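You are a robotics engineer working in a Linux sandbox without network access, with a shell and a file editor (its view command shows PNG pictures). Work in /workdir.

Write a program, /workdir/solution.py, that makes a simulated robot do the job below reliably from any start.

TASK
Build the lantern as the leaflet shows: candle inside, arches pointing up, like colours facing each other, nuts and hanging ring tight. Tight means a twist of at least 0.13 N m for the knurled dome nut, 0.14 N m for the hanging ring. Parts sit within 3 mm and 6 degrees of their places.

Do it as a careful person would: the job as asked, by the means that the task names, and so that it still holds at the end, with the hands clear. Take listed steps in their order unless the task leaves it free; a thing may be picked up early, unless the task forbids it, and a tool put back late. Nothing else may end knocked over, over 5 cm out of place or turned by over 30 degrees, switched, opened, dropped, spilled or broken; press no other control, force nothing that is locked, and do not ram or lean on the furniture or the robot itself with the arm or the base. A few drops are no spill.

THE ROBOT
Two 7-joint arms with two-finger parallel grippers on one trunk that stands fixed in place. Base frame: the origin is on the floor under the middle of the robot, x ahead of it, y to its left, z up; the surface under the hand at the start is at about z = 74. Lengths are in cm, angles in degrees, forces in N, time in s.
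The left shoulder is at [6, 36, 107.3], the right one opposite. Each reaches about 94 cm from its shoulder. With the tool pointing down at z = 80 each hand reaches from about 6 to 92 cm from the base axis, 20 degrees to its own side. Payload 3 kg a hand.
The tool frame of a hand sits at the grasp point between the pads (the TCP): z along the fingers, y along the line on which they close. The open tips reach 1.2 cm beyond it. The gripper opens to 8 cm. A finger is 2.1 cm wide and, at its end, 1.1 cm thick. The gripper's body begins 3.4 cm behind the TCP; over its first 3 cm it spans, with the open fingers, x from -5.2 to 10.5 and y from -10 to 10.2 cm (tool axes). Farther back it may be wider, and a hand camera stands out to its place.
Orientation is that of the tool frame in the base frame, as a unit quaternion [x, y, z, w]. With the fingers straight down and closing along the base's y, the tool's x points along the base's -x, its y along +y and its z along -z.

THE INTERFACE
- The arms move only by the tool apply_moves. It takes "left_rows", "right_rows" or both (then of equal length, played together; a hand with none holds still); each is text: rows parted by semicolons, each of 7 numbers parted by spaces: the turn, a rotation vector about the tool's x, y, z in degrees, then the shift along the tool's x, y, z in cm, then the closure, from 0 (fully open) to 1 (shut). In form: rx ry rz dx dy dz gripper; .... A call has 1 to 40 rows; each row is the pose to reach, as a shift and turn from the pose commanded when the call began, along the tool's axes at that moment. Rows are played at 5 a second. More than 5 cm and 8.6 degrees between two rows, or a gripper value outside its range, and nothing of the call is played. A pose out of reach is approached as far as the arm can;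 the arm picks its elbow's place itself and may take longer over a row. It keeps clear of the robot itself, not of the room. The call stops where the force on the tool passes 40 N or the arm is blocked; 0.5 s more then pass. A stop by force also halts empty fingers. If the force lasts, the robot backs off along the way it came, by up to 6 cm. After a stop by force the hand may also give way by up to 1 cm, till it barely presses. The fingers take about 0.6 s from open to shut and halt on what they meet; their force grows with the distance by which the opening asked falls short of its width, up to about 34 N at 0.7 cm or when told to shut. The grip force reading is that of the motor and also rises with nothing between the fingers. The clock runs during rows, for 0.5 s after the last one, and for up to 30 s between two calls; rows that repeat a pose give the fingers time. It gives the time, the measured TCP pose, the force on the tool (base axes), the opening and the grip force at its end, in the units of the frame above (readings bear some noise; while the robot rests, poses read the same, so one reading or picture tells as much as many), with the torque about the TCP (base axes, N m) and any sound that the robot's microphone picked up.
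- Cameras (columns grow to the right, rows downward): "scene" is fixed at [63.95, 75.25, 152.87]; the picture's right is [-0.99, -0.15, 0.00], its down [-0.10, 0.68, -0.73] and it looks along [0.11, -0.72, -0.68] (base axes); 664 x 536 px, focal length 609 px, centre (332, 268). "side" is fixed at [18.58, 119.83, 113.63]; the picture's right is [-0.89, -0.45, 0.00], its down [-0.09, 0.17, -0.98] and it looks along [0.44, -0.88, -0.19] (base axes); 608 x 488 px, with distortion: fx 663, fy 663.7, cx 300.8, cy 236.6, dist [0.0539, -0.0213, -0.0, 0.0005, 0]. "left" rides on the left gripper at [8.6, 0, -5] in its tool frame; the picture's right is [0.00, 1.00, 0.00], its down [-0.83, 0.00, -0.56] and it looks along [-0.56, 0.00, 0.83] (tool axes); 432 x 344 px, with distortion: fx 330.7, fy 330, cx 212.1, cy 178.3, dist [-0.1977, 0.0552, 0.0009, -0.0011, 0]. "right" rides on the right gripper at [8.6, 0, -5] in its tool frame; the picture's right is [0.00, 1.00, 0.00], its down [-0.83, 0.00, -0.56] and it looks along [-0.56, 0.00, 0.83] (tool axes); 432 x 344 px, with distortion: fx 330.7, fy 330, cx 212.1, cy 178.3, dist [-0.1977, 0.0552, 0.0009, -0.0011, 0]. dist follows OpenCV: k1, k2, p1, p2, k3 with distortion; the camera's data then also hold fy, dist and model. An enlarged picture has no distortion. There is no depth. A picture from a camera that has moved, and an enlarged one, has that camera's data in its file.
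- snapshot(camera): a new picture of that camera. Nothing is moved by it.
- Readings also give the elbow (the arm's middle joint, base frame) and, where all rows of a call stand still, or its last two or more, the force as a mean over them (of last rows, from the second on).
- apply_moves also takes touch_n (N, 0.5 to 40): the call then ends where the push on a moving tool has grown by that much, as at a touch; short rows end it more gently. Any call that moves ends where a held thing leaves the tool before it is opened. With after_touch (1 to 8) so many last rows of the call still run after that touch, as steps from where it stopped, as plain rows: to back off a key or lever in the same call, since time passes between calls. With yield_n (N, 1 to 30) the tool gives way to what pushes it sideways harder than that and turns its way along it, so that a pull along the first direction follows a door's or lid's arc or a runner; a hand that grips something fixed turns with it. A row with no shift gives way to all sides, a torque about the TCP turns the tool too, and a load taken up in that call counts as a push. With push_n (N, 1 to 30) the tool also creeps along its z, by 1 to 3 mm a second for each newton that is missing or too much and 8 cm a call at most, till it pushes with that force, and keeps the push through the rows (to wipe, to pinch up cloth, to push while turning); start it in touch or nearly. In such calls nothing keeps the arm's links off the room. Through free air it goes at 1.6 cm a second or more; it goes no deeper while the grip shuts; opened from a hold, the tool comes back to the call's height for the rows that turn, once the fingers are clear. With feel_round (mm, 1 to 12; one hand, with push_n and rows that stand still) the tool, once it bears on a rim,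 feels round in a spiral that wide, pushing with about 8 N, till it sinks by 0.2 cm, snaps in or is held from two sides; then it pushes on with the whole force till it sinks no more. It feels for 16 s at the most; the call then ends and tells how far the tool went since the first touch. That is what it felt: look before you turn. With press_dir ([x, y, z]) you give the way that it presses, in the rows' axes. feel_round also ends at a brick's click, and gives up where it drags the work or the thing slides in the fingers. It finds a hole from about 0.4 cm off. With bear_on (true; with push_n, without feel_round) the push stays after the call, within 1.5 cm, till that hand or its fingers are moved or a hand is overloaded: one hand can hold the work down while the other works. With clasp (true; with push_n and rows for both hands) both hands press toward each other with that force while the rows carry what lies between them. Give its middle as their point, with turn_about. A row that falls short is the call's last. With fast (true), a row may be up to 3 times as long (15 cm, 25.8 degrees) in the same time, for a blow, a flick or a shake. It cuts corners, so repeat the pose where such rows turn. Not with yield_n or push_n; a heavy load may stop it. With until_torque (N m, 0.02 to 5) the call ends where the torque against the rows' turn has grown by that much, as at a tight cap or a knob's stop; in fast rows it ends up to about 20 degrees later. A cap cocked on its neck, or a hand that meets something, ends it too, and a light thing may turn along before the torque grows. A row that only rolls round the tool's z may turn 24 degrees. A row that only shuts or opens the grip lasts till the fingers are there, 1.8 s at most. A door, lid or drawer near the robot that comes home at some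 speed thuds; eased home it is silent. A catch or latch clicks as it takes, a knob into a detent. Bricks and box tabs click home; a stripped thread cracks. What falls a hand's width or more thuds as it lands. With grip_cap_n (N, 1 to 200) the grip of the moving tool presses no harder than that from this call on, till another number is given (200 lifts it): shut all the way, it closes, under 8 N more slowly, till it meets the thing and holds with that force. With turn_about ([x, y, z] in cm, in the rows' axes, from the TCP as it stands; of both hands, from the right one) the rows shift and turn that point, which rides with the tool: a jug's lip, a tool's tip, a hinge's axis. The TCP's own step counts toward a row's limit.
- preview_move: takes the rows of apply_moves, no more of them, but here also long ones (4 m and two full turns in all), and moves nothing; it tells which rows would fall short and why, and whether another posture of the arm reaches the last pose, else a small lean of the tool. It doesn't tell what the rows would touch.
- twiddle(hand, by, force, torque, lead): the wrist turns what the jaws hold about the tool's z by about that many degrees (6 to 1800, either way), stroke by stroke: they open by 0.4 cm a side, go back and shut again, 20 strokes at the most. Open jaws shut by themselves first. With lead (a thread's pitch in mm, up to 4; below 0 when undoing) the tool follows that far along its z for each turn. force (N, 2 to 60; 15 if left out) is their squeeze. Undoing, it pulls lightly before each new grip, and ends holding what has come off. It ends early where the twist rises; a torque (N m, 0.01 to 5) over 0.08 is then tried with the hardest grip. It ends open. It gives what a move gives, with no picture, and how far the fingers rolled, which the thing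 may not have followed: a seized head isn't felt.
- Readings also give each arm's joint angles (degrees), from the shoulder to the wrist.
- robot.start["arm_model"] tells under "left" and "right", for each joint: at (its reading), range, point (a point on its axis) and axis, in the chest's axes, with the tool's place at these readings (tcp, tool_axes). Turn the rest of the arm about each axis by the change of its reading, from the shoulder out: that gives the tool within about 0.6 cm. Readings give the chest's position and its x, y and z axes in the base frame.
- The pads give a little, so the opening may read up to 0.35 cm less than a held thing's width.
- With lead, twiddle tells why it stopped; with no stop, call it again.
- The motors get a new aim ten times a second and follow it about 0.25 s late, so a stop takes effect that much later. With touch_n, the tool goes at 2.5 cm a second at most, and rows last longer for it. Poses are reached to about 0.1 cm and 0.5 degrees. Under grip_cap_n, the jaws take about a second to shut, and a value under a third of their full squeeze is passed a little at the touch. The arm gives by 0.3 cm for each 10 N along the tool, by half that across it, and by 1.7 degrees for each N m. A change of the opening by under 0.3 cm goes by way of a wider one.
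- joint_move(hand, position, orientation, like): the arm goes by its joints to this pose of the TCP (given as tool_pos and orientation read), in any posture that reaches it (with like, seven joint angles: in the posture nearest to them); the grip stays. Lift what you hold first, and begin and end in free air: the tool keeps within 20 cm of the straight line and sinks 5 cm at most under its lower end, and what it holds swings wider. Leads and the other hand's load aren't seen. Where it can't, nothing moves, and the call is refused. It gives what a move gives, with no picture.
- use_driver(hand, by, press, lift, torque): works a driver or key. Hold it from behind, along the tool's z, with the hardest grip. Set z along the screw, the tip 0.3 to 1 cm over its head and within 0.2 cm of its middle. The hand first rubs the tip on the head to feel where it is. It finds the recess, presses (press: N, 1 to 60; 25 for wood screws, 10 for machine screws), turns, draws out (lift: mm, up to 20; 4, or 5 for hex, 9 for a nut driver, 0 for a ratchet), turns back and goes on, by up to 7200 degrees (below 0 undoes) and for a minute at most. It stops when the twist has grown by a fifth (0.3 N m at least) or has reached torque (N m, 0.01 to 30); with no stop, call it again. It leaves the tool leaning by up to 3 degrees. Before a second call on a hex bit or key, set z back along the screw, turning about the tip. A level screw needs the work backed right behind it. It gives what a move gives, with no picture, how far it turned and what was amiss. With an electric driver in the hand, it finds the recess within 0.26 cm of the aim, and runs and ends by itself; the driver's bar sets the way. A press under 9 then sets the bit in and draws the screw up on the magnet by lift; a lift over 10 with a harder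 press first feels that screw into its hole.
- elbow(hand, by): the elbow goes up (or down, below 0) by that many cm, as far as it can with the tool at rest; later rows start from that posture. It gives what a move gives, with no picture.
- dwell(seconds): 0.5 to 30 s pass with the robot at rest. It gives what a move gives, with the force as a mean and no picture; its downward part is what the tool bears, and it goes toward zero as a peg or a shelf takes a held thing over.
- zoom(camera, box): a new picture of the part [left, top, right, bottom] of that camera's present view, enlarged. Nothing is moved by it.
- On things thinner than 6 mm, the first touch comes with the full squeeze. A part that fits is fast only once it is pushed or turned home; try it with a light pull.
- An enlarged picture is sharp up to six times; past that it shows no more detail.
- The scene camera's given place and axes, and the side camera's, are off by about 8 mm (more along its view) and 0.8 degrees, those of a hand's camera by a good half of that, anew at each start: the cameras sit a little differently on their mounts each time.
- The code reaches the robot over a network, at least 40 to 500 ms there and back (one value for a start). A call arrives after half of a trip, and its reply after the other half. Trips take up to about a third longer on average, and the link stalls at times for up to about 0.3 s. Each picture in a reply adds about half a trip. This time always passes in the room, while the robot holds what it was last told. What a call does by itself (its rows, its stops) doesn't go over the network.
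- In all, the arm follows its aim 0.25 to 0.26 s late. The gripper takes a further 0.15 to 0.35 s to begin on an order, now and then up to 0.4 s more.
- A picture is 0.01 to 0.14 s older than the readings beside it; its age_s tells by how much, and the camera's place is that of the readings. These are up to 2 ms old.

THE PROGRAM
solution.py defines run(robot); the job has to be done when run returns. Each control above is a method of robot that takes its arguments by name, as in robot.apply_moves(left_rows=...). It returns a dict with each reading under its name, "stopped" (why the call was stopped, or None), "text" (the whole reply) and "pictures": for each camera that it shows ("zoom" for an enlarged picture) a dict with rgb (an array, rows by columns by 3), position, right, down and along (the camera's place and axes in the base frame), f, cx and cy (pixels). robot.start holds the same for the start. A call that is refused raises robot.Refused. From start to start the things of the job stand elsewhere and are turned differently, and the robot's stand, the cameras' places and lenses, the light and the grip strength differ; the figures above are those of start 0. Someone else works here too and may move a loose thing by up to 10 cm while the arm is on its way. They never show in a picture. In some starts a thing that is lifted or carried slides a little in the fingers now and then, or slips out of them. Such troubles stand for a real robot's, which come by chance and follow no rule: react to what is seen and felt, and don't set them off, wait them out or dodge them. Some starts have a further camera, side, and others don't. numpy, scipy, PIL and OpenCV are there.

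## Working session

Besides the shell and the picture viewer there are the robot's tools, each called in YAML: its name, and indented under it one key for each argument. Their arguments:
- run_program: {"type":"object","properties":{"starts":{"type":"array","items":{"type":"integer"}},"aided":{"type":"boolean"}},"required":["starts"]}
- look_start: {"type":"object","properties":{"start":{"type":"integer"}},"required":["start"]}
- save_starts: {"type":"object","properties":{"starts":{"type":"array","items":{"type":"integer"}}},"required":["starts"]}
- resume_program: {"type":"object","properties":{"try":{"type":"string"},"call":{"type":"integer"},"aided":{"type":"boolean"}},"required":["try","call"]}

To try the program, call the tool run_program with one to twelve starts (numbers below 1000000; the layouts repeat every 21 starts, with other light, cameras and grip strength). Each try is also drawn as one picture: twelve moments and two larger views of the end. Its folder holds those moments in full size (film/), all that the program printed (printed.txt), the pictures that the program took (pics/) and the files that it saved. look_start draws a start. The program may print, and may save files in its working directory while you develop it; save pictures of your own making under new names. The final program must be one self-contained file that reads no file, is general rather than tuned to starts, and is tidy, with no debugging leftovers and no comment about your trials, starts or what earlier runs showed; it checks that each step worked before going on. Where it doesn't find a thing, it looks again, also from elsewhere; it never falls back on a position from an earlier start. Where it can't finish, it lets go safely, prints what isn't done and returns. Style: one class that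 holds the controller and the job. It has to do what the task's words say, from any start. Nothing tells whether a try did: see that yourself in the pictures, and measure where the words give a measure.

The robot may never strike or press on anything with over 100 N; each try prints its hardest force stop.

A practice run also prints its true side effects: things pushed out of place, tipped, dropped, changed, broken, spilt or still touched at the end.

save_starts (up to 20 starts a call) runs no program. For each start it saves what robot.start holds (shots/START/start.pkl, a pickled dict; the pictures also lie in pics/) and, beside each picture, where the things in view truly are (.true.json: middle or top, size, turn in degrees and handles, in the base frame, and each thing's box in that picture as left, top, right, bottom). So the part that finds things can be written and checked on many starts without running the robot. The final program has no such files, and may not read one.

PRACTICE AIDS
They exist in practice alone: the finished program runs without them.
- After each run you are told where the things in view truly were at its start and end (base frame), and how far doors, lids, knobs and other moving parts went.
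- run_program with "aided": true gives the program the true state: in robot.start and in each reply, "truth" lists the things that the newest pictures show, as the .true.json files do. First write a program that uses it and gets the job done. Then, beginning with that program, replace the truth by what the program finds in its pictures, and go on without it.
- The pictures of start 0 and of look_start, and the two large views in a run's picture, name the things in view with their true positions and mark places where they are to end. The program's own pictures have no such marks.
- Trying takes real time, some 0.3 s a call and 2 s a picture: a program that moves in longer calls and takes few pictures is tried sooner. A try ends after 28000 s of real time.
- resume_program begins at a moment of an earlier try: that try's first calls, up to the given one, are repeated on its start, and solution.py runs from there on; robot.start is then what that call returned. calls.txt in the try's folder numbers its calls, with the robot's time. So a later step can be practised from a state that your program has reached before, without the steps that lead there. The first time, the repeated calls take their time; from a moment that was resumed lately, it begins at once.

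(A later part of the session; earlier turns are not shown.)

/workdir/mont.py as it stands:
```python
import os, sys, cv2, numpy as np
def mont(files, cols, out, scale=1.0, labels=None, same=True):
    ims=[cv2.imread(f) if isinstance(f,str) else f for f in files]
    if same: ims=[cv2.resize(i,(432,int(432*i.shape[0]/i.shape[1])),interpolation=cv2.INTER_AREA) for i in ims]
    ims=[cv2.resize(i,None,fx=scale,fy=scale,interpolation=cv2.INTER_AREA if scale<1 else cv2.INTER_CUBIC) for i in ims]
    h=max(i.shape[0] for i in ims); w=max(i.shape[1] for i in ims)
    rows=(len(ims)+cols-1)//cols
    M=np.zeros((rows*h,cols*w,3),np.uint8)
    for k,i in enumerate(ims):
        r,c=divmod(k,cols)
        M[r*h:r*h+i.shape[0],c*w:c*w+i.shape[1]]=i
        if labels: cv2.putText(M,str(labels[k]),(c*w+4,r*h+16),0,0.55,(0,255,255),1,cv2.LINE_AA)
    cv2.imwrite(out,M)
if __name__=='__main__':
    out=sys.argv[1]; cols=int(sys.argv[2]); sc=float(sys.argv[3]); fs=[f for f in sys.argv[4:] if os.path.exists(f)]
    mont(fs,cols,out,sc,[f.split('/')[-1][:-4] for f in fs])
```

```bash
cd /workdir; ls; cat core.py; cat t7.py
```

```text
core.py
data
dev1.py
geo.py
lib0.py
lib1.py
m1.py
m2.py
m3.py
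m4.py
mont.py
pics
rect.py
runs
shots
solution.py
start0
t1.py
t2.py
t3.py
t4.py
t5.py
t6.py
t7.py
v
x0.pkl
import cv2, json, pickle
import numpy as np
from scipy.spatial.transform import Rotation
np.set_printoptions(precision=2,suppress=True,linewidth=170)
DOWN = np.diag([-1.0, 1.0, -1.0])
SIDE = {'left': 1, 'right': -1}
def spin(yaw):
    c, s = np.cos(np.radians(yaw)), np.sin(np.radians(yaw))
    return np.array([[c, -s, 0], [s, c, 0], [0, 0, 1]])
def tip(lean):
    return Rotation.from_rotvec([lean[1], -lean[0], 0], degrees=True).as_matrix()
def axes(pose):
    return tip(pose[4:6]) @ spin(pose[3]) @ DOWN
def heading(v):
    return float(np.degrees(np.arctan2(v[1], v[0])))
def along(yaw):
    return spin(yaw)[:, 0]
class C:
    def __init__(s, robot):
        s.robot = robot; s.now = dict(robot.start); s.n = 0; s.maxn = 400
        s.shoulder = {h: np.array([6, 36 * k, 107.3]) for h, k in SIDE.items()}
        s.aim = {h: s.measured(h) for h in SIDE}
        s.jaw = {h: 0. if s.now[h + '_finger_force'] > 3 else min(8., s.now[h + '_width']) for h in SIDE}
    def azimuth(s, h, p):
        return heading(np.asarray(p[:2]) - s.shoulder[h][:2])
    def measured(s, h):
        p = np.array(s.now[h + '_tool_pos'], float)
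        R = Rotation.from_quat(s.now[h + '_orientation']).as_matrix(); z = R[:, 2]
        lean = np.degrees(np.arccos(np.clip(-z[2], -1, 1))) * along(heading(z))[:2]
        yaw = heading((tip(lean).T @ R @ DOWN)[:, 0])
        about = s.azimuth(h, p) + SIDE[h] * s.now[h + '_joint angles'][6]
        return np.array([*p, yaw + 360 * round((about - yaw) / 360), *lean])
    def stretch(s, h, pose):
        z = axes(pose)[:, 2]; v = pose[:3] - 20.7 * z - s.shoulder[h]; a = v @ z
        return np.hypot(np.linalg.norm(v - a * z) - 8.8, a)
    def play(s, h, steps, **kw):
        s.n += 1
        if s.n > s.maxn: raise RuntimeError('call guard')
        start = s.aim[h]; R = axes(start)
        rows = [[*Rotation.from_matrix(R.T @ axes(q)).as_rotvec(degrees=True), *(R.T @ (q[:3] - start[:3])), 1 - w / 8] for q, w in steps]
        s.now.update(s.robot.apply_moves(**{h + '_rows': '; '.join(' '.join('%.4f' % v for v in r) for r in rows)}, **kw))
        s.aim[h], s.jaw[h] = np.array(steps[-1][0], float), steps[-1][1]
        short = bool(s.now['stopped']) or 'out of reach' in s.now['text']
        if 'out of reach' in s.now['text']: print('OUT OF REACH', s.aim[h])
        if short or 'push_n' in kw: s.aim[h] = s.measured(h)
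        return not short
    def move(s, h, *poses, jaw=None, step=4.5, **kw):
        jaw = s.jaw[h] if jaw is None else jaw
        steps, a = [], s.aim[h]
        for b in poses or [a]:
            b = np.array(b, float)
            n = int(np.ceil(max(1e-6, np.linalg.norm(b[:3] - a[:3]) / step, np.linalg.norm(b[3:] - a[3:]) / 8)))
            steps += [(a + (b - a) * k / n, jaw) for k in range(1, n + 1)]; a = b
        return all(s.play(h, steps[i:i + 20], **kw) for i in range(0, len(steps), 20)) if len(steps) > 40 or abs(a[3] - s.aim[h][3]) > 170 else s.play(h, steps, **kw)
    def say(s, h, tag=''):
        o = s.now; m = s.measured(h)
        extra = [l[:80] for l in o['text'].split('\n') if not l.startswith(('left_', 'right_', 'chest', 'time_s'))]
        print('%-8s t%.0f' % (tag, o['time_s']), m, 'F', o[h + '_ft_force'], 'T', o[h + '_wrist_torque'], 'w', o[h + '_width'], o[h + '_finger_force'], *extra)
    def eye_pose(s, h, target, dist, yaw):
        for out in range(0, 60, 4):
            pose = np.array([0, 0, 0, yaw, *(out * along(s.azimuth(h, target))[:2])], float)
            pose[:3] = target - axes(pose) @ (np.array([-0.56, 0, 0.83]) * dist + [8.6, 0, -5])
            if s.stretch(h, pose) < 70: break
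        return pose
    def shot(s, h, target, size, name):
        pose = s.measured(h); v = axes(pose).T @ (np.array(target) - pose[:3]) - [8.6, 0, -5]
        x, y, z = v[1], v @ [-0.8275, 0, -0.5615], v @ [-0.5615, 0, 0.8275]
        r2 = (x * x + y * y) / z / z; k = 330 * (1 - 0.2 * r2 + 0.055 * r2 * r2) / z
        w = np.clip(size * 330 / z, 72, 432); hh = w * 344 / 432
        u, v = np.clip(214 + k * x, w / 2, 432 - w / 2), np.clip(175 + k * y, hh / 2, 344 - hh / 2)
        o = s.robot.zoom(camera=h, box=[int(u - w / 2), int(v - hh / 2), int(u + w / 2), int(v + hh / 2)]); s.now.update(o); pic = o['pictures']['zoom']
        cv2.imwrite(name + '.png', pic['rgb'][:, :, ::-1])
        j = {k: (np.asarray(v).tolist() if not isinstance(v, str) else v) for k, v in pic.items() if k != 'rgb'}
        j['truth'] = o.get('truth'); j['pose'] = pose.tolist(); j['hand'] = h
        json.dump(j, open(name + '.json', 'w'))
def run(robot):
    b=C(robot); b.maxn=40
    base=np.array([*[t for t in robot.start['truth'] if 'base' in t['name']][0]['centre'][:2],79.])
    park={h:np.array([48,42*k,108,0,0,0.]) for h,k in SIDE.items()}
    b.move('left',park['left'],jaw=8)
    for h,k in (('right',-1),('left',1)):
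        n=h[0]
        b.move(h,[55,18*k,112,0,0,0],jaw=8); b.shot(h,[75,20*k,74],999,n+'S0')
        az=b.azimuth(h,base)
        for i,(d,y) in enumerate([(30,85),(27,0),(30,-90),(27,-175)]):
            q=b.eye_pose(h,base,d,az+k*y); b.move(h,q); b.shot(h,base,23,n+'C%d'%i)
        for i,cam in enumerate([(82,8*k,114),(72,22*k,122)]):
            q=np.array([0,0,0,-180*k,34,0.]); q[:3]=cam-axes(q)@[8.6,0,-5]; b.move(h,q); b.shot(h,[*cam[:2],74],999,n+'S%d'%(i+1))
        if h=='right': b.move(h,park[h])
```

View /workdir/v/a.png

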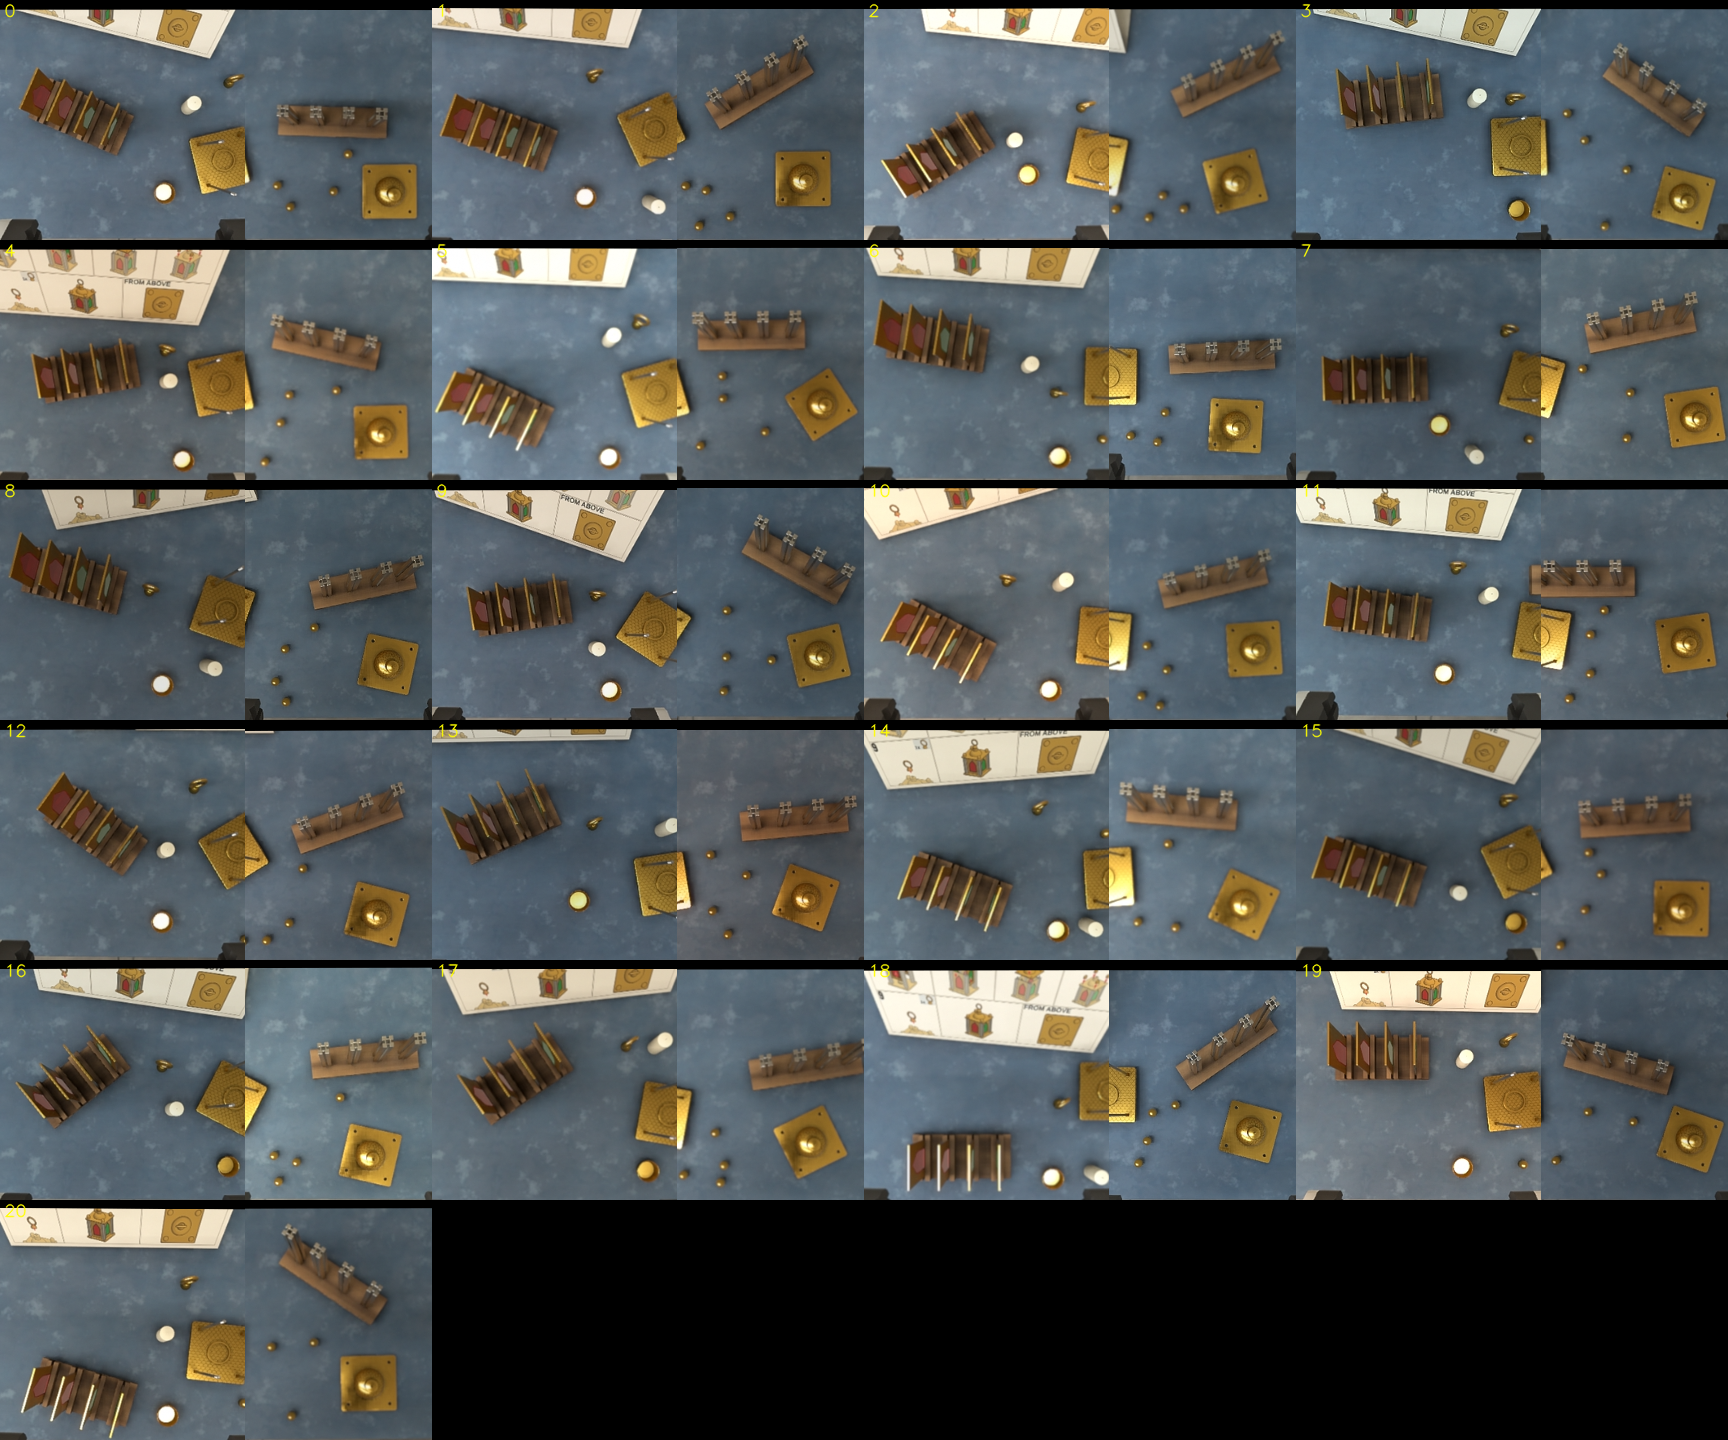

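```bash
cd /workdir; cat lib1.py geo.py dev1.py; cat t6.py; cat rect.py
```

```text
import numpy as np, cv2, json, pickle
from scipy.spatial.transform import Rotation as Rot
DOWN=np.array([[-1.,0,0],[0,1,0],[0,0,-1]])
def Rz(a): return Rot.from_euler('z',a,degrees=True).as_matrix()
def Ry(a): return Rot.from_euler('y',a,degrees=True).as_matrix()
def Rx(a): return Rot.from_euler('x',a,degrees=True).as_matrix()
def att(yaw,pitch=0,roll=0): return Rz(yaw)@Ry(-pitch)@Rx(roll)@DOWN
np.set_printoptions(precision=2,suppress=True,linewidth=160)
class B:
    def __init__(s,robot):
        s.n=0; s.maxn=400; s.r=robot; s.o=dict(robot.start); s.g={'left':0.,'right':0.}
        s.cmd={}
        for h in s.g:
            p,R=s.pose(h); M=R@DOWN.T
            y,pi,ro=Rot.from_matrix(M).as_euler('ZYX',degrees=True)
            az=np.degrees(np.arctan2(p[1]-(36 if h=='left' else -36),p[0]-6)); j7=s.o[h+'_joint angles'][6]
            est=az+(j7 if h=='left' else -j7); y+=360*round((est-y)/360)
            s.cmd[h]=(p,np.array([y,-pi,ro]))
            s.g[h]=1. if s.o[h+'_finger_force']>3 else 1-s.o[h+'_width']/8 if s.o[h+'_width']<7.9 else 0.
    def upd(s,o):
        s.o.update(o); return o
    def pose(s,h):
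        return np.array(s.o[h+'_tool_pos'],float), Rot.from_quat(s.o[h+'_orientation']).as_matrix()
    def rows(s,h,L,**kw):
        p0,a0=s.cmd[h]; R0=att(*a0); rows=[]
        s.n+=1
        if s.n>s.maxn: raise RuntimeError('call guard')
        for p,a,w in L: rows.append(list(Rot.from_matrix(R0.T@att(*a)).as_rotvec(degrees=True))+list(R0.T@(np.array(p)-p0))+[1-w/8])
        o=s.upd(s.r.apply_moves(**{h+'_rows':'; '.join(' '.join('%.4f'%v for v in r) for r in rows)},**kw))
        s.cmd[h]=(np.array(p,float),np.array(a,float)); s.g[h]=1-w/8
        if o['stopped'] or 'push_n' in kw or 'yield_n' in kw or 'out of reach' in o['text']: s.sync(h)
        return o
    def sync(s,h):
        p,R=s.pose(h); y,pi,ro=Rot.from_matrix(R@DOWN.T).as_euler('ZYX',degrees=True)
        az=np.degrees(np.arctan2(p[1]-(36 if h=='left' else -36),p[0]-6)); j7=s.o[h+'_joint angles'][6]
        y+=360*round((az+(j7 if h=='left' else -j7)-y)/360); s.cmd[h]=(p,np.array([y,-pi,ro]))
    def go(s,h,p=None,a=None,w=None,step=4.0,ang=7.5,hold=0,d=None,**kw):
        p0,a0=s.cmd[h]; R0=att(*a0)
        p=p0 if p is None else np.array(p,float)
        if d is not None: p=p+d
        a=a0 if a is None else np.array((list(np.atleast_1d(a))+[0,0])[:3],float)
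        if w is not None: s.g[h]=1-w/8
        n=int(max(1,np.ceil(np.linalg.norm(p-p0)/step),np.ceil(np.linalg.norm(a-a0)/ang)))
        if n+hold>40 or abs(a-a0).max()>170:
            o=s.go(h,(p+p0)/2,(a+a0)/2,step=step,ang=ang,**kw)
            return o if o['stopped'] or 'out of reach' in o['text'] else s.go(h,p,a,step=step,ang=ang,hold=hold,**kw)
        s.n+=1
        if s.n>s.maxn: raise RuntimeError('call guard')
        rows=[list(Rot.from_matrix(R0.T@att(*(a0+(a-a0)*k/n))).as_rotvec(degrees=True))+list(R0.T@(p-p0)*k/n)+[s.g[h]] for k in range(1,n+1)]
        rows+= [rows[-1]]*hold
        t='; '.join(' '.join('%.4f'%v for v in r) for r in rows)
        o=s.upd(s.r.apply_moves(**{h+'_rows':t},**kw))
        s.cmd[h]=(p,a)
        if o['stopped'] or 'push_n' in kw or 'yield_n' in kw: s.sync(h)
        elif 'out of reach' in o['text']: s.sync(h); print('OUT OF REACH',p,a)
        return o
    def say(s,h,tag=''):
        p,R=s.pose(h); c,a=s.cmd[h]; o=s.o
        extra=[l for l in o['text'].split('\n') if not l.startswith(('left_','right_','chest','time_s','left joints','right joints'))]
        print('%-10s t%.0f'%(tag,o['time_s']),p,'e',p-c,Rot.from_matrix(R@att(*a).T).as_rotvec(degrees=True),'F',o[h+'_ft_force'],'T',o[h+'_wrist_torque'],'w',o[h+'_width'],o[h+'_finger_force'],'a%.1f'%a[0],*[e[:70] for e in extra])
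    def save(s,name,pic):
        cv2.imwrite(name+'.png',pic['rgb'][:,:,::-1])
        json.dump({k:(np.asarray(v).tolist() if not isinstance(v,str) else v) for k,v in pic.items() if k!='rgb'},open(name+'.json','w'))
    def snap(s,c,name):
        o=s.r.snapshot(camera=c); s.save(name,o['pictures'][c]); return o['pictures'][c]
    def zoom(s,c,box,name):
        o=s.r.zoom(camera=c,box=[int(b) for b in box]); s.save(name,o['pictures']['zoom']); return o['pictures']['zoom']
    def shot(s,h,t,w,name):
        if h in s.g:
            q,Q=s.pose(h); W,H=432,344
            pic=dict(position=q+Q@[8.6,0,-5],right=Q@[0,1,0],down=Q@[-0.8275,0,-0.5615],along=Q@[-0.5615,0,0.8275],f=330.7,cx=212.1,cy=178.3,dist=[-0.1977,0.0552,0.0009,-0.0011,0])
        else: pic=s.fixed[h]; H,W=pic['rgb'].shape[:2]
        u,v=proj(pic,t)[0]; hh=w*H/W
        u=np.clip(u,w/2,W-w/2); v=np.clip(v,hh/2,H-hh/2)
        return s.zoom(h,[u-w/2,v-hh/2,u+w/2,v+hh/2],name)
    def look(s,h,target,dist,a,name=None,shots=()):
        R=att(*a); p=np.array(target)-R@np.array([-0.56,0,0.83])*dist-R@np.array([8.6,0,-5])
        s.go(h,p,a,hold=2); s.say(h,name or 'look')
        for k,(t,w) in enumerate(shots): s.shot(h,t,w,name+'_%d'%k)
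def proj(pic,P):
    P=np.atleast_2d(np.array(P,float))-np.array(pic['position'])
    x=P@np.array(pic['right']);y=P@np.array(pic['down']);z=P@np.array(pic['along'])
    x=x/z;y=y/z
    if 'dist' in pic:
        k1,k2,p1,p2,k3=pic['dist']; r2=x*x+y*y; k=1+k1*r2+k2*r2*r2+k3*r2**3
        x,y=x*k+2*p1*x*y+p2*(r2+2*x*x), y*k+p1*(r2+2*y*y)+2*p2*x*y
    return np.stack([pic['f']*x+pic['cx'],pic.get('fy',pic['f'])*y+pic['cy']],1)

def stretch(h,p,a):
    z=att(*a)[:,2]; v=np.array(p)-20.7*z-[6,36 if h=='left' else -36,107.3]; ax=v@z
    return np.hypot(np.linalg.norm(v-ax*z)-8.8,ax)
import numpy as np, cv2, json
from scipy.spatial.transform import Rotation as Rot
from scipy.optimize import least_squares
from scipy.ndimage import map_coordinates, gaussian_filter1d
class V:
    def __init__(s,name,hand=None):
        j=json.load(open(name+'.json')); s.name=name
        s.img=cv2.imread(name+'.png')[:,:,::-1].astype(np.float32)
        s.c=np.array(j['position']); M=np.array([j['right'],j['down'],j['along']]).T
        s.R=Rot.from_matrix(M).as_matrix(); s.f=j['f']; s.cx=j['cx']; s.cy=j['cy']; s.hand=hand
    def cam(s,he):
        return s.c+s.R@he[:3], s.R@Rot.from_rotvec(he[3:6],degrees=True).as_matrix()
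    def proj(s,P,he=np.zeros(6)):
        c,R=s.cam(he); X=(np.atleast_2d(P)-c)@R
        return X[:,:2]/X[:,2:]*s.f+[s.cx,s.cy]
def seg(a,b,n):
    a=np.array(a,float);b=np.array(b,float); t=((np.arange(n)+.5)/n)[:,None]
    return a+(b-a)*t, np.tile((b-a)/np.linalg.norm(b-a),(n,1))
def circ(c,r,n,a0=0,a1=360):
    t=np.radians(a0+(a1-a0)*(np.arange(n)+.5)/n)
    return np.array(c)+r*np.stack([np.cos(t),np.sin(t),0*t],1), np.stack([-np.sin(t),np.cos(t),0*t],1)
def sil(cxy,r,z0,z1,eye,n):
    d=np.array(eye[:2])-cxy; L=np.linalg.norm(d); a=np.arctan2(d[1],d[0]); b=np.arccos(min(r/L,1))
    return [seg([*(cxy+r*np.array([np.cos(a+s*b),np.sin(a+s*b)])),z0],[*(cxy+r*np.array([np.cos(a+s*b),np.sin(a+s*b)])),z1],n) for s in (1,-1)]
def cat(L): return np.concatenate([l[0] for l in L]),np.concatenate([l[1] for l in L])
def search(img,uv,t,L):
    n=np.stack([-t[:,1],t[:,0]],1); s=np.arange(-L-2,L+2.01,0.5)
    prof=0
    for k in (-2,-1,0,1,2):
        p=uv[:,None]+s[None,:,None]*n[:,None]+k*t[:,None]
        prof=prof+cv2.remap(img,p[...,0].astype(np.float32),p[...,1].astype(np.float32),cv2.INTER_LINEAR,borderMode=cv2.BORDER_REPLICATE)/5
    g=np.linalg.norm(gaussian_filter1d(prof,1.4,axis=1,order=1),axis=2)*2
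    w=g*np.exp(-0.5*(s/L)**2); w[:,:4]=0; w[:,-4:]=0
    pk=(g>=np.roll(g,1,1))&(g>=np.roll(g,-1,1)); w=w*pk
    i=np.clip(w.argmax(1),1,len(s)-2); r=np.arange(len(i))
    a,b,c=g[r,i-1],g[r,i],g[r,i+1]; d=s[i]+0.5*0.5*(a-c)/np.minimum(a-2*b+c,-1e-6)
    H,W=img.shape[:2]
    ok=(w.max(1)>2.5)&(uv[:,0]>3)&(uv[:,1]>3)&(uv[:,0]<W-4)&(uv[:,1]<H-4)
    return uv+d[:,None]*n,n,ok
def fit(views,model,x0,free,Ls=(14,10,6,4,3,2,2),prior=None):
    """model(x,eye)->P,T in world; x dict; hand-eye keys h0..h5"""
    x=dict(x0)
    he=lambda x,v: np.array([x.get((v.hand or '')+'h%d'%i,0) for i in range(6)])
    for L in Ls:
        M=[]
        for v in views:
            eye=v.cam(he(x,v))[0]; P,T=model(x,eye,v); uv=v.proj(P,he(x,v)); t=v.proj(P+0.01*T,he(x,v))-uv; t/=np.linalg.norm(t,axis=1)[:,None]
            M.append((eye,)+search(v.img,uv,t,L))
        def res(a):
            y=dict(x); y.update(zip(free,a)); o=[]
            for v,(eye,q,n,ok) in zip(views,M):
                P,T=model(y,eye,v); o.append(((v.proj(P,he(y,v))-q)*n).sum(1)[ok])
            for k,(m,sg) in (prior or {}).items(): o.append([(y[k]-m)/sg])
            return np.concatenate(o)
        r=least_squares(res,[x[k] for k in free],loss='cauchy',f_scale=max(L/6,0.35))
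        x.update(zip(free,r.x))
    e=r.fun; J=r.jac; sd=np.sqrt(np.diag(np.linalg.pinv(J.T@J)))*np.median(abs(e))*1.5
    print('median px',np.median(abs(e)).round(3),'inl',(abs(e)<1).mean().round(2),len(e)); print({k:'%.3f+-%.3f'%(x[k],s_) for k,s_ in zip(free,sd)})
    return x
def draw(views,model,x,sc=1.5):
    out=[]
    for v in views:
        he=np.array([x.get((v.hand or '')+'h%d'%i,0) for i in range(6)])
        P,T=model(x,v.cam(he)[0],v); uv=v.proj(P,he)
        im=cv2.resize(v.img[:,:,::-1].astype(np.uint8),None,fx=sc,fy=sc,interpolation=cv2.INTER_CUBIC)
        for p in (uv+.5)*sc-.5:
            if abs(p).max()<1e4: cv2.circle(im,(int(round(p[0])),int(round(p[1]))),1,(255,0,255),-1)
        out.append(im)
    return out
def Rz(a): return Rot.from_euler('z',a,degrees=True).as_matrix()
def place(f):
    def g(x,eye,v):
        R=Rz(x['yaw']); o=np.array([x['x'],x['y'],x['z']])
        P,T=cat(f(x,R.T@(eye-o)))
        return P@R.T+o,T@R.T
    return g
HE={'left':dict(h0=-.2,h1=.402,h2=-.534,h3=.155,h4=.024,h5=.093),'right':dict(h0=0,h1=.25,h2=0,h3=.17,h4=.2,h5=-.1)}
@place
def basem(x,eye):
    L=[]
    for k in range(4):
        R=Rz(90*k); P,T=seg([5.8,-4.8,1.52],[5.8,4.8,1.52],30); L.append((P@R.T,T@R.T))
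        L+=sil((R@[4.21,4.21,0])[:2],.22,3.5,12.9,eye,20)
    return L
def truth(b,name):
    b.upd(b.r.snapshot(camera='side'))
    return [t for t in b.o['truth'] if name in t['name']]
def fit_base(b,h,tag):
    t=truth(b,'base')[0]; c=[*t['centre'][:2],80]
    b.look(h,c,30,(-30,0,0),tag+'a',[(c,240)]); b.look(h,c,30,(-110,0,0),tag+'b',[(c,240)])
    x=fit([V(tag+'a_0'),V(tag+'b_0')],basem,dict(HE[h],x=c[0],y=c[1],z=74,yaw=t['yaw']),['x','y','yaw'],Ls=(8,5,3,2))
    return np.array([x['x'],x['y'],0]),(x['yaw']+45)%90-45
def fine(b,h,p,tol=0.04):
    for i in range(5):
        e=np.array(p[:2])-b.pose(h)[0][:2]
        if np.linalg.norm(e)<tol: break
        b.go(h,d=[*e,0])
    b.say(h,'fine%d'%i)
H6=['h%d'%i for i in range(6)]
def outline(w=.9,g=.215,d=.495):
    Q=[]
    for k in range(4):
        R=Rz(90*k)[:2,:2]
        Q+=[R@p for p in ([w,-w],[w,-g],[d,-g],[d,g],[w,g])]
    return Q
@place
def ptop(x,eye):
    Q=outline(); L=[]
    for i in range(len(Q)):
        a,b=Q[i],Q[(i+1)%len(Q)]; L.append(seg([*(a+.15*(b-a)),x['t']],[*(b+.15*(a-b)),x['t']],4))
    for k in range(4):
        R=Rz(90*k); P,T=seg([.323,-.2,x['t']],[.323,.2,x['t']],5); L.append((P@R.T,T@R.T))
    return L
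def heldp(x,eye,v):
    R=Rz(x['yaw'])@Rot.from_euler('xy',[x['rx'],x['ry']],degrees=True).as_matrix(); o=np.array([x['x'],x['y'],x['z']])
    w,g,d=.9,.215,.495; L=[]
    for s in (1,-1):
        L+=[seg([-w,s*w,0.2],[-w,s*w,10.3],40),seg([-w,s*g,0.2],[-w,s*g,10.3],40)]
        for z in (0,10.5): L+=[seg([-w,s*(g+.05),z],[-w,s*(w-.05),z],10)]
    for z in (0,10.5): L+=[seg([-d,-g*.7,z],[-d,g*.7,z],6)]
    P,T=cat(L); return P@R.T+o,T@R.T
HE['right']=dict(h0=-.016,h1=.208,h2=0.0,h3=.08,h4=.26,h5=-.024)
ZO={'left':73.93,'right':73.8}
@place
def platem(x,eye):
    L=[]
    for k in range(4):
        R=Rz(90*k); P,T=seg([5.76,-4.8,1.6],[5.76,4.8,1.6],30); L.append((P@R.T,T@R.T))
    return L
@place
def pantop(x,eye):
    t=x['t']; L=[seg([-3.5,s*.15,t],[3.5,s*.15,t],40) for s in (1,-1)]
    return L+[seg([s*3.65,-.09,t],[s*3.65,.09,t],8) for s in (1,-1)]
def lantern(b,h,c,yb,tag,yaws):
    vs=[];ts=[]
    for i,yw in enumerate(yaws):
        b.look(h,[*c[:2],84],22,(yw,0,0),tag+str(i),[([*c[:2],82],290)]); vs.append(V(tag+'%d_0'%i))
    x=fit(vs,platem,dict(HE[h],x=c[0],y=c[1],z=ZO[h],yaw=yb),['x','y','yaw'],Ls=(8,5,3,2))
    c=np.array([x['x'],x['y'],0]); yb=x['yaw']; tops=[]
    for k in range(4):
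        r=c+Rz(yb+90*k)@[4.2,4.2,0]
        y=fit(vs,ptop,dict(HE[h],x=r[0],y=r[1],z=ZO[h],yaw=yb,t=12.1),['x','y','yaw','t'],Ls=(6,4,3,2))
        tops.append(np.array([y['x'],y['y'],0])); print('pillar',k,Rz(-yb)@(tops[-1]-r),y['yaw']-yb)
    return c,yb,tops
@place
def roofm(x,eye):
    L=[];t=.3
    for k in range(4):
        R=Rz(90*k); P,T=seg([5.57,-4.8,t],[5.57,4.8,t],30); L.append((P@R.T,T@R.T))
        L.append(circ(R@[4.2,4.2,t],.305,14))
    return L
@place
def nutm(x,eye):
    return sil(np.zeros(2),.88,.1,1.0,eye,10)+[circ([0,0,0.05],.88,12,np.degrees(np.arctan2(eye[1],eye[0]))-60,np.degrees(np.arctan2(eye[1],eye[0]))+60)]
@place
def ringm(x,eye):
    t=np.radians(np.linspace(-50,230,30)); c=np.stack([np.cos(t),0*t,np.sin(t)],1); T=np.stack([-np.sin(t),0*t,np.cos(t)],1); P=c*1.49+[0,0,2.81]
    n=np.cross(T,P-eye); n/=np.linalg.norm(n,axis=1)[:,None]
    d=np.degrees(np.arctan2(eye[1],eye[0]))
    return [(P+.28*n,T),(P-.28*n,T),circ([0,0,0.05],1.08,14,d-70,d+70)]
def turn(b,h,p,y1,w,dz=0,rate=23,**kw):
    p0,a0=b.cmd[h]; n=int(np.ceil(abs(y1-a0[0])/rate)); q=np.array([*p[:2],p0[2]])
    return b.rows(h,[(q,[a0[0],0,0],w)]+[(q+[0,0,dz*k/n],[a0[0]+(y1-a0[0])*k/n,0,0],w) for k in range(1,n+1)],**kw)
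def tell(b):
    t=truth(b,''); print('   ',[(x['name'][-4:],x['centre'],x['yaw'],x['foot_top_z'][0],x['tilt']) for x in t if ('nut' in x['name'] and x['centre'][2]>80) or 'base' in x['name'] or 'ring' in x['name']])
def run(robot):
    b=B(robot); b.fixed=pickle.load(open('/workdir/shots/0/start.pkl','rb'))['pictures']; b.maxn=110
    h='right'; he=HE[h]; Z=ZO[h]
    p=np.array([64.87,-3.7,87.85]); mid=65
    b.go(h,p,mid+35,w=2.6); fine(b,h,p)
    for tq in (.08,.11,.14,.17,.2,.24):
        turn(b,h,p,mid+35,2.6); b.go(h,w=0,grip_cap_n=200)
        turn(b,h,p,mid-35,0,rate=3,until_torque=tq); b.say(h,'tq%.2f'%tq); tell(b)
    turn(b,h,p,mid+35,2.6)
    b.go(h,w=0); 
    for k in range(12): b.go(h,a=mid+35-3*k-3); print(b.o[h+'_wrist_torque'][2],end=' ')
    b.go(h,w=2.6); tell(b)
    b.go(h,d=[0,0,10]); 
    r=np.array([86.68,.34,0])
    b.go(h,[72,-5,100],191); b.go(h,[80,-1,92],(191,-30),w=5); b.shot(h,r+[0,0,76],120,'G0')
    y=fit([V('G0')],ringm,dict(he,x=r[0],y=r[1],z=Z,yaw=101),['x','y','yaw'],Ls=(10,6,4,3)); r=np.array([y['x'],y['y'],76.9])
    zt=att(191,-30)[:,2]
    b.go(h,r-8*zt,(191,-30),touch_n=5,step=.5); b.go(h,r,touch_n=4,step=.5); b.say(h,'at')
    if b.o['stopped']: return
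    b.go(h,w=0,grip_cap_n=15,hold=1); b.say(h,'grip'); b.go(h,d=[0,0,1]); b.go(h,[80,-1,96],step=3); b.shot(h,b.pose(h)[0],200,'G1'); tell(b)
    b.go(h,[68,-20,96],(120,-30)); b.go(h,[66,-30,90],(90,-30)); b.go(h,[66,-30,78],step=3); b.go(h,[66,-30,76],step=.2,touch_n=2.5); b.say(h,'put')
    b.go(h,w=5); b.go(h,d=[0,0,10]); tell(b)
    b.look(h,[66,-30,76],20,(60,0,0),'G2',[([66,-30,76.3],120)])
    y=fit([V('G2_0')],ringm,dict(he,x=66,y=-30,z=Z,yaw=0),['x','y','yaw'],Ls=(14,10,6,4,3)); r=np.array([y['x'],y['y'],0]); ry=y['yaw']
    cv2.imwrite('G2d.png',draw([V('G2_0')],ringm,y,1)[0])
    b.go(h,r+[0,0,83],ry,w=2.6); b.go(h,r+[0,0,77.6],step=.5,touch_n=3); fine(b,h,r,.03)
    b.go(h,w=0,grip_cap_n=200,hold=1); b.say(h,'grip'); g=b.pose(h)[0]; b.go(h,d=[0,0,22]); b.shot(h,b.pose(h)[0]-[0,0,1.5],150,'G3')
    t=truth(b,'roof')[0]['centre']; c=np.array([t[0],t[1],0]); zc=91.1+g[2]-74
    b.go(h,c+[0,0,99],190); b.go(h,c+[0,0,zc+.5],step=1); fine(b,h,c,.03); b.shot(h,c+[0,0,91.5],110,'G4')
    b.go(h,d=[0,0,-1.6],step=.1,touch_n=2.5); b.say(h,'in'); print('zc',zc); b.shot('side',c+[0,0,91.5],80,'G5')
    p=b.pose(h)[0]
    for i in range(18):
        turn(b,h,p,10,0,-.04,until_torque=.1); b.say(h,'turn%d'%i)
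        if i%3==0 or b.o['stopped']: tell(b)
        if b.o['stopped']: break
        turn(b,h,p,190,4.6)
    for tq in (.14,.18):
        y=b.cmd[h][1][0]; b.go(h,w=2); b.go(h,w=0); turn(b,h,p,y-30,0,rate=1,until_torque=tq); b.say(h,'tq%.2f'%tq); tell(b)
    b.go(h,w=4.6); b.go(h,d=[0,0,6]); b.shot('side',c+[0,0,90],110,'G6')
import numpy as np, cv2, json
from mont import mont
def rect(name,z=74,x0=54,x1=104,y0=-42,y1=48,s=5):
    j=json.load(open(name+'.json')); im=cv2.imread(name+'.png')
    X,Y=np.meshgrid(np.arange(x1,x0,-1/s),np.arange(y1,y0,-1/s),indexing='ij')
    P=np.stack([X,Y,0*X+z],-1)-j['position']; d=P@j['along']
    u=(P@j['right']/d*j['f']+j['cx']).astype('f4'); v=(P@j['down']/d*j['f']+j['cy']).astype('f4')
    return cv2.remap(im,u,v,cv2.INTER_LINEAR),Y
if __name__=='__main__':
    o=[]
    for i in range(21):
        a,Y=rect('data/%d/lS2'%i,s=4.8); b,_=rect('data/%d/rS2'%i,s=4.8); o.append(np.where((Y>-3)[...,None],a,b))
    mont(o,4,'v/a.png',labels=list(range(21)))
```

```bash
cd /workdir; python3 -c "
import cv2,numpy as np
a=cv2.imread('start0/pics/000_scene.png'); b=cv2.imread('start0/pics/000_side.png')
b=cv2.copyMakeBorder(b,0,a.shape[0]-b.shape[0],0,0,0)
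cv2.imwrite('v/b1.png',np.hstack([a,b]))
import pickle
s=pickle.load(open('shots/0/start.pkl','rb')); print(s.keys()); 
for h in ('left','right'):
  m=s['arm_model'][h]; print(h, m if not isinstance(m,dict) else {k:v for k,v in m.items()})
"; ls runs/020* | head -30; nproc
```

```text
dict_keys(['stopped', 'text', 'time_s', 'left_tool_pos', 'left_orientation', 'left_ft_force', 'left_wrist_torque', 'left_width', 'left_finger_force', 'left_joint angles', 'left_elbow', 'right_tool_pos', 'right_orientation', 'right_ft_force', 'right_wrist_torque', 'right_width', 'right_finger_force', 'right_joint angles', 'right_elbow', 'chest position', 'chest axes', 'pictures', 'arm_model'])
left {'at': [11.83, 5.12, 6.64, 117.65, -0.7, 57.26, 18.83], 'range': [[-164.0, 164.0], [-99.0, 99.0], [-164.0, 164.0], [6.0, 174.0], [-164.0, 164.0], [-33.0, 179.0], [-209.0, 119.0]], 'point': [[6.0, 36.0, 0.0], [6.0, 36.0, 0.0], [8.76, 35.42, 31.47], [16.55, 32.81, 30.74], [51.38, 21.05, 16.91], [51.38, 21.05, 16.91], [59.71, 18.2, 6.21]], 'axis': [[0.0, 0.0, -1.0], [0.2051, 0.9787, 0.0], [-0.0874, 0.0183, -0.996], [0.3164, 0.9486, -0.0103], [-0.7961, 0.2715, 0.5408], [0.3227, 0.9465, 0.0], [-0.0001, 0.0, 1.0]], 'slides': [False, False, False, False, False, False, False], 'tcp': [59.71, 18.2, -3.79], 'tool_axes': [[-1.0, -0.0001, -0.0001], [-0.0001, 1.0, 0.0], [0.0001, 0.0, -1.0]]}
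right {'at': [4.83, 4.02, 3.47, 118.43, -0.29, 57.56, 8.45], 'range': [[-164.0, 164.0], [-99.0, 99.0], [-164.0, 164.0], [6.0, 174.0], [-164.0, 164.0], [-33.0, 179.0], [-209.0, 119.0]], 'point': [[6.0, -36.0, 0.0], [6.0, -36.0, 0.0], [8.21, -35.81, 31.52], [16.35, -34.62, 30.95], [52.79, -29.25, 17.31], [52.79, -29.25, 17.31], [61.49, -27.96, 6.61]], 'axis': [[0.0, 0.0, 1.0], [-0.0842, 0.9964, 0.0], [0.0698, 0.0059, 0.9975], [-0.1443, 0.9895, 0.0042], [0.8348, 0.124, -0.5365], [-0.147, 0.9891, 0.0], [0.0, 0.0, -1.0]], 'slides': [False, False, False, False, False, False, False], 'tcp': [61.49, -27.96, -3.39], 'tool_axes': [[-1.0, -0.0001, 0.0], [-0.0001, 1.0, 0.0], [0.0, 0.0, -1.0]]}
runs/020_start16:
calls.txt
film
film.png
lC0.json
lC0.png
lC1.json
lC1.png
lC2.json
lC2.png
lC3.json
lC3.png
lS0.json
lS0.png
lS1.json
lS1.png
lS2.json
lS2.png
pics
printed.txt
rC0.json
rC0.png
rC1.json
rC1.png
rC2.json
rC2.png
rC3.json
rC3.png
rS0.json
rS0.png
2
```

```bash
cd /workdir; python3 -c "
import cv2,numpy as np
fs=['runs/020_start16/film/'+f for f in sorted(__import__('os').listdir('runs/020_start16/film'))]
print(fs)
ims=[cv2.imread(f) for f in fs]; print([i.shape for i in ims if i is not None][:14])
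"; python3 mont.py v/b2.png 3 1.4 $(ls runs/020_start16/film/*.* | sed -n '2p;4p;6p;8p;10p;12p')
```

```text
['runs/020_start16/film/00_0s.png', 'runs/020_start16/film/01_8s.png', 'runs/020_start16/film/02_8s.png', 'runs/020_start16/film/03_16s.png', 'runs/020_start16/film/04_22s.png', 'runs/020_start16/film/05_31s.png', 'runs/020_start16/film/06_31s.png', 'runs/020_start16/film/07_39s.png', 'runs/020_start16/film/08_47s.png', 'runs/020_start16/film/09_53s.png', 'runs/020_start16/film/10_53s.png', 'runs/020_start16/film/11_56s.png']
[(400, 640, 3), (400, 640, 3), (400, 640, 3), (400, 640, 3), (400, 640, 3), (400, 640, 3), (400, 640, 3), (400, 640, 3), (400, 640, 3), (400, 640, 3), (400, 640, 3), (400, 640, 3)]
```

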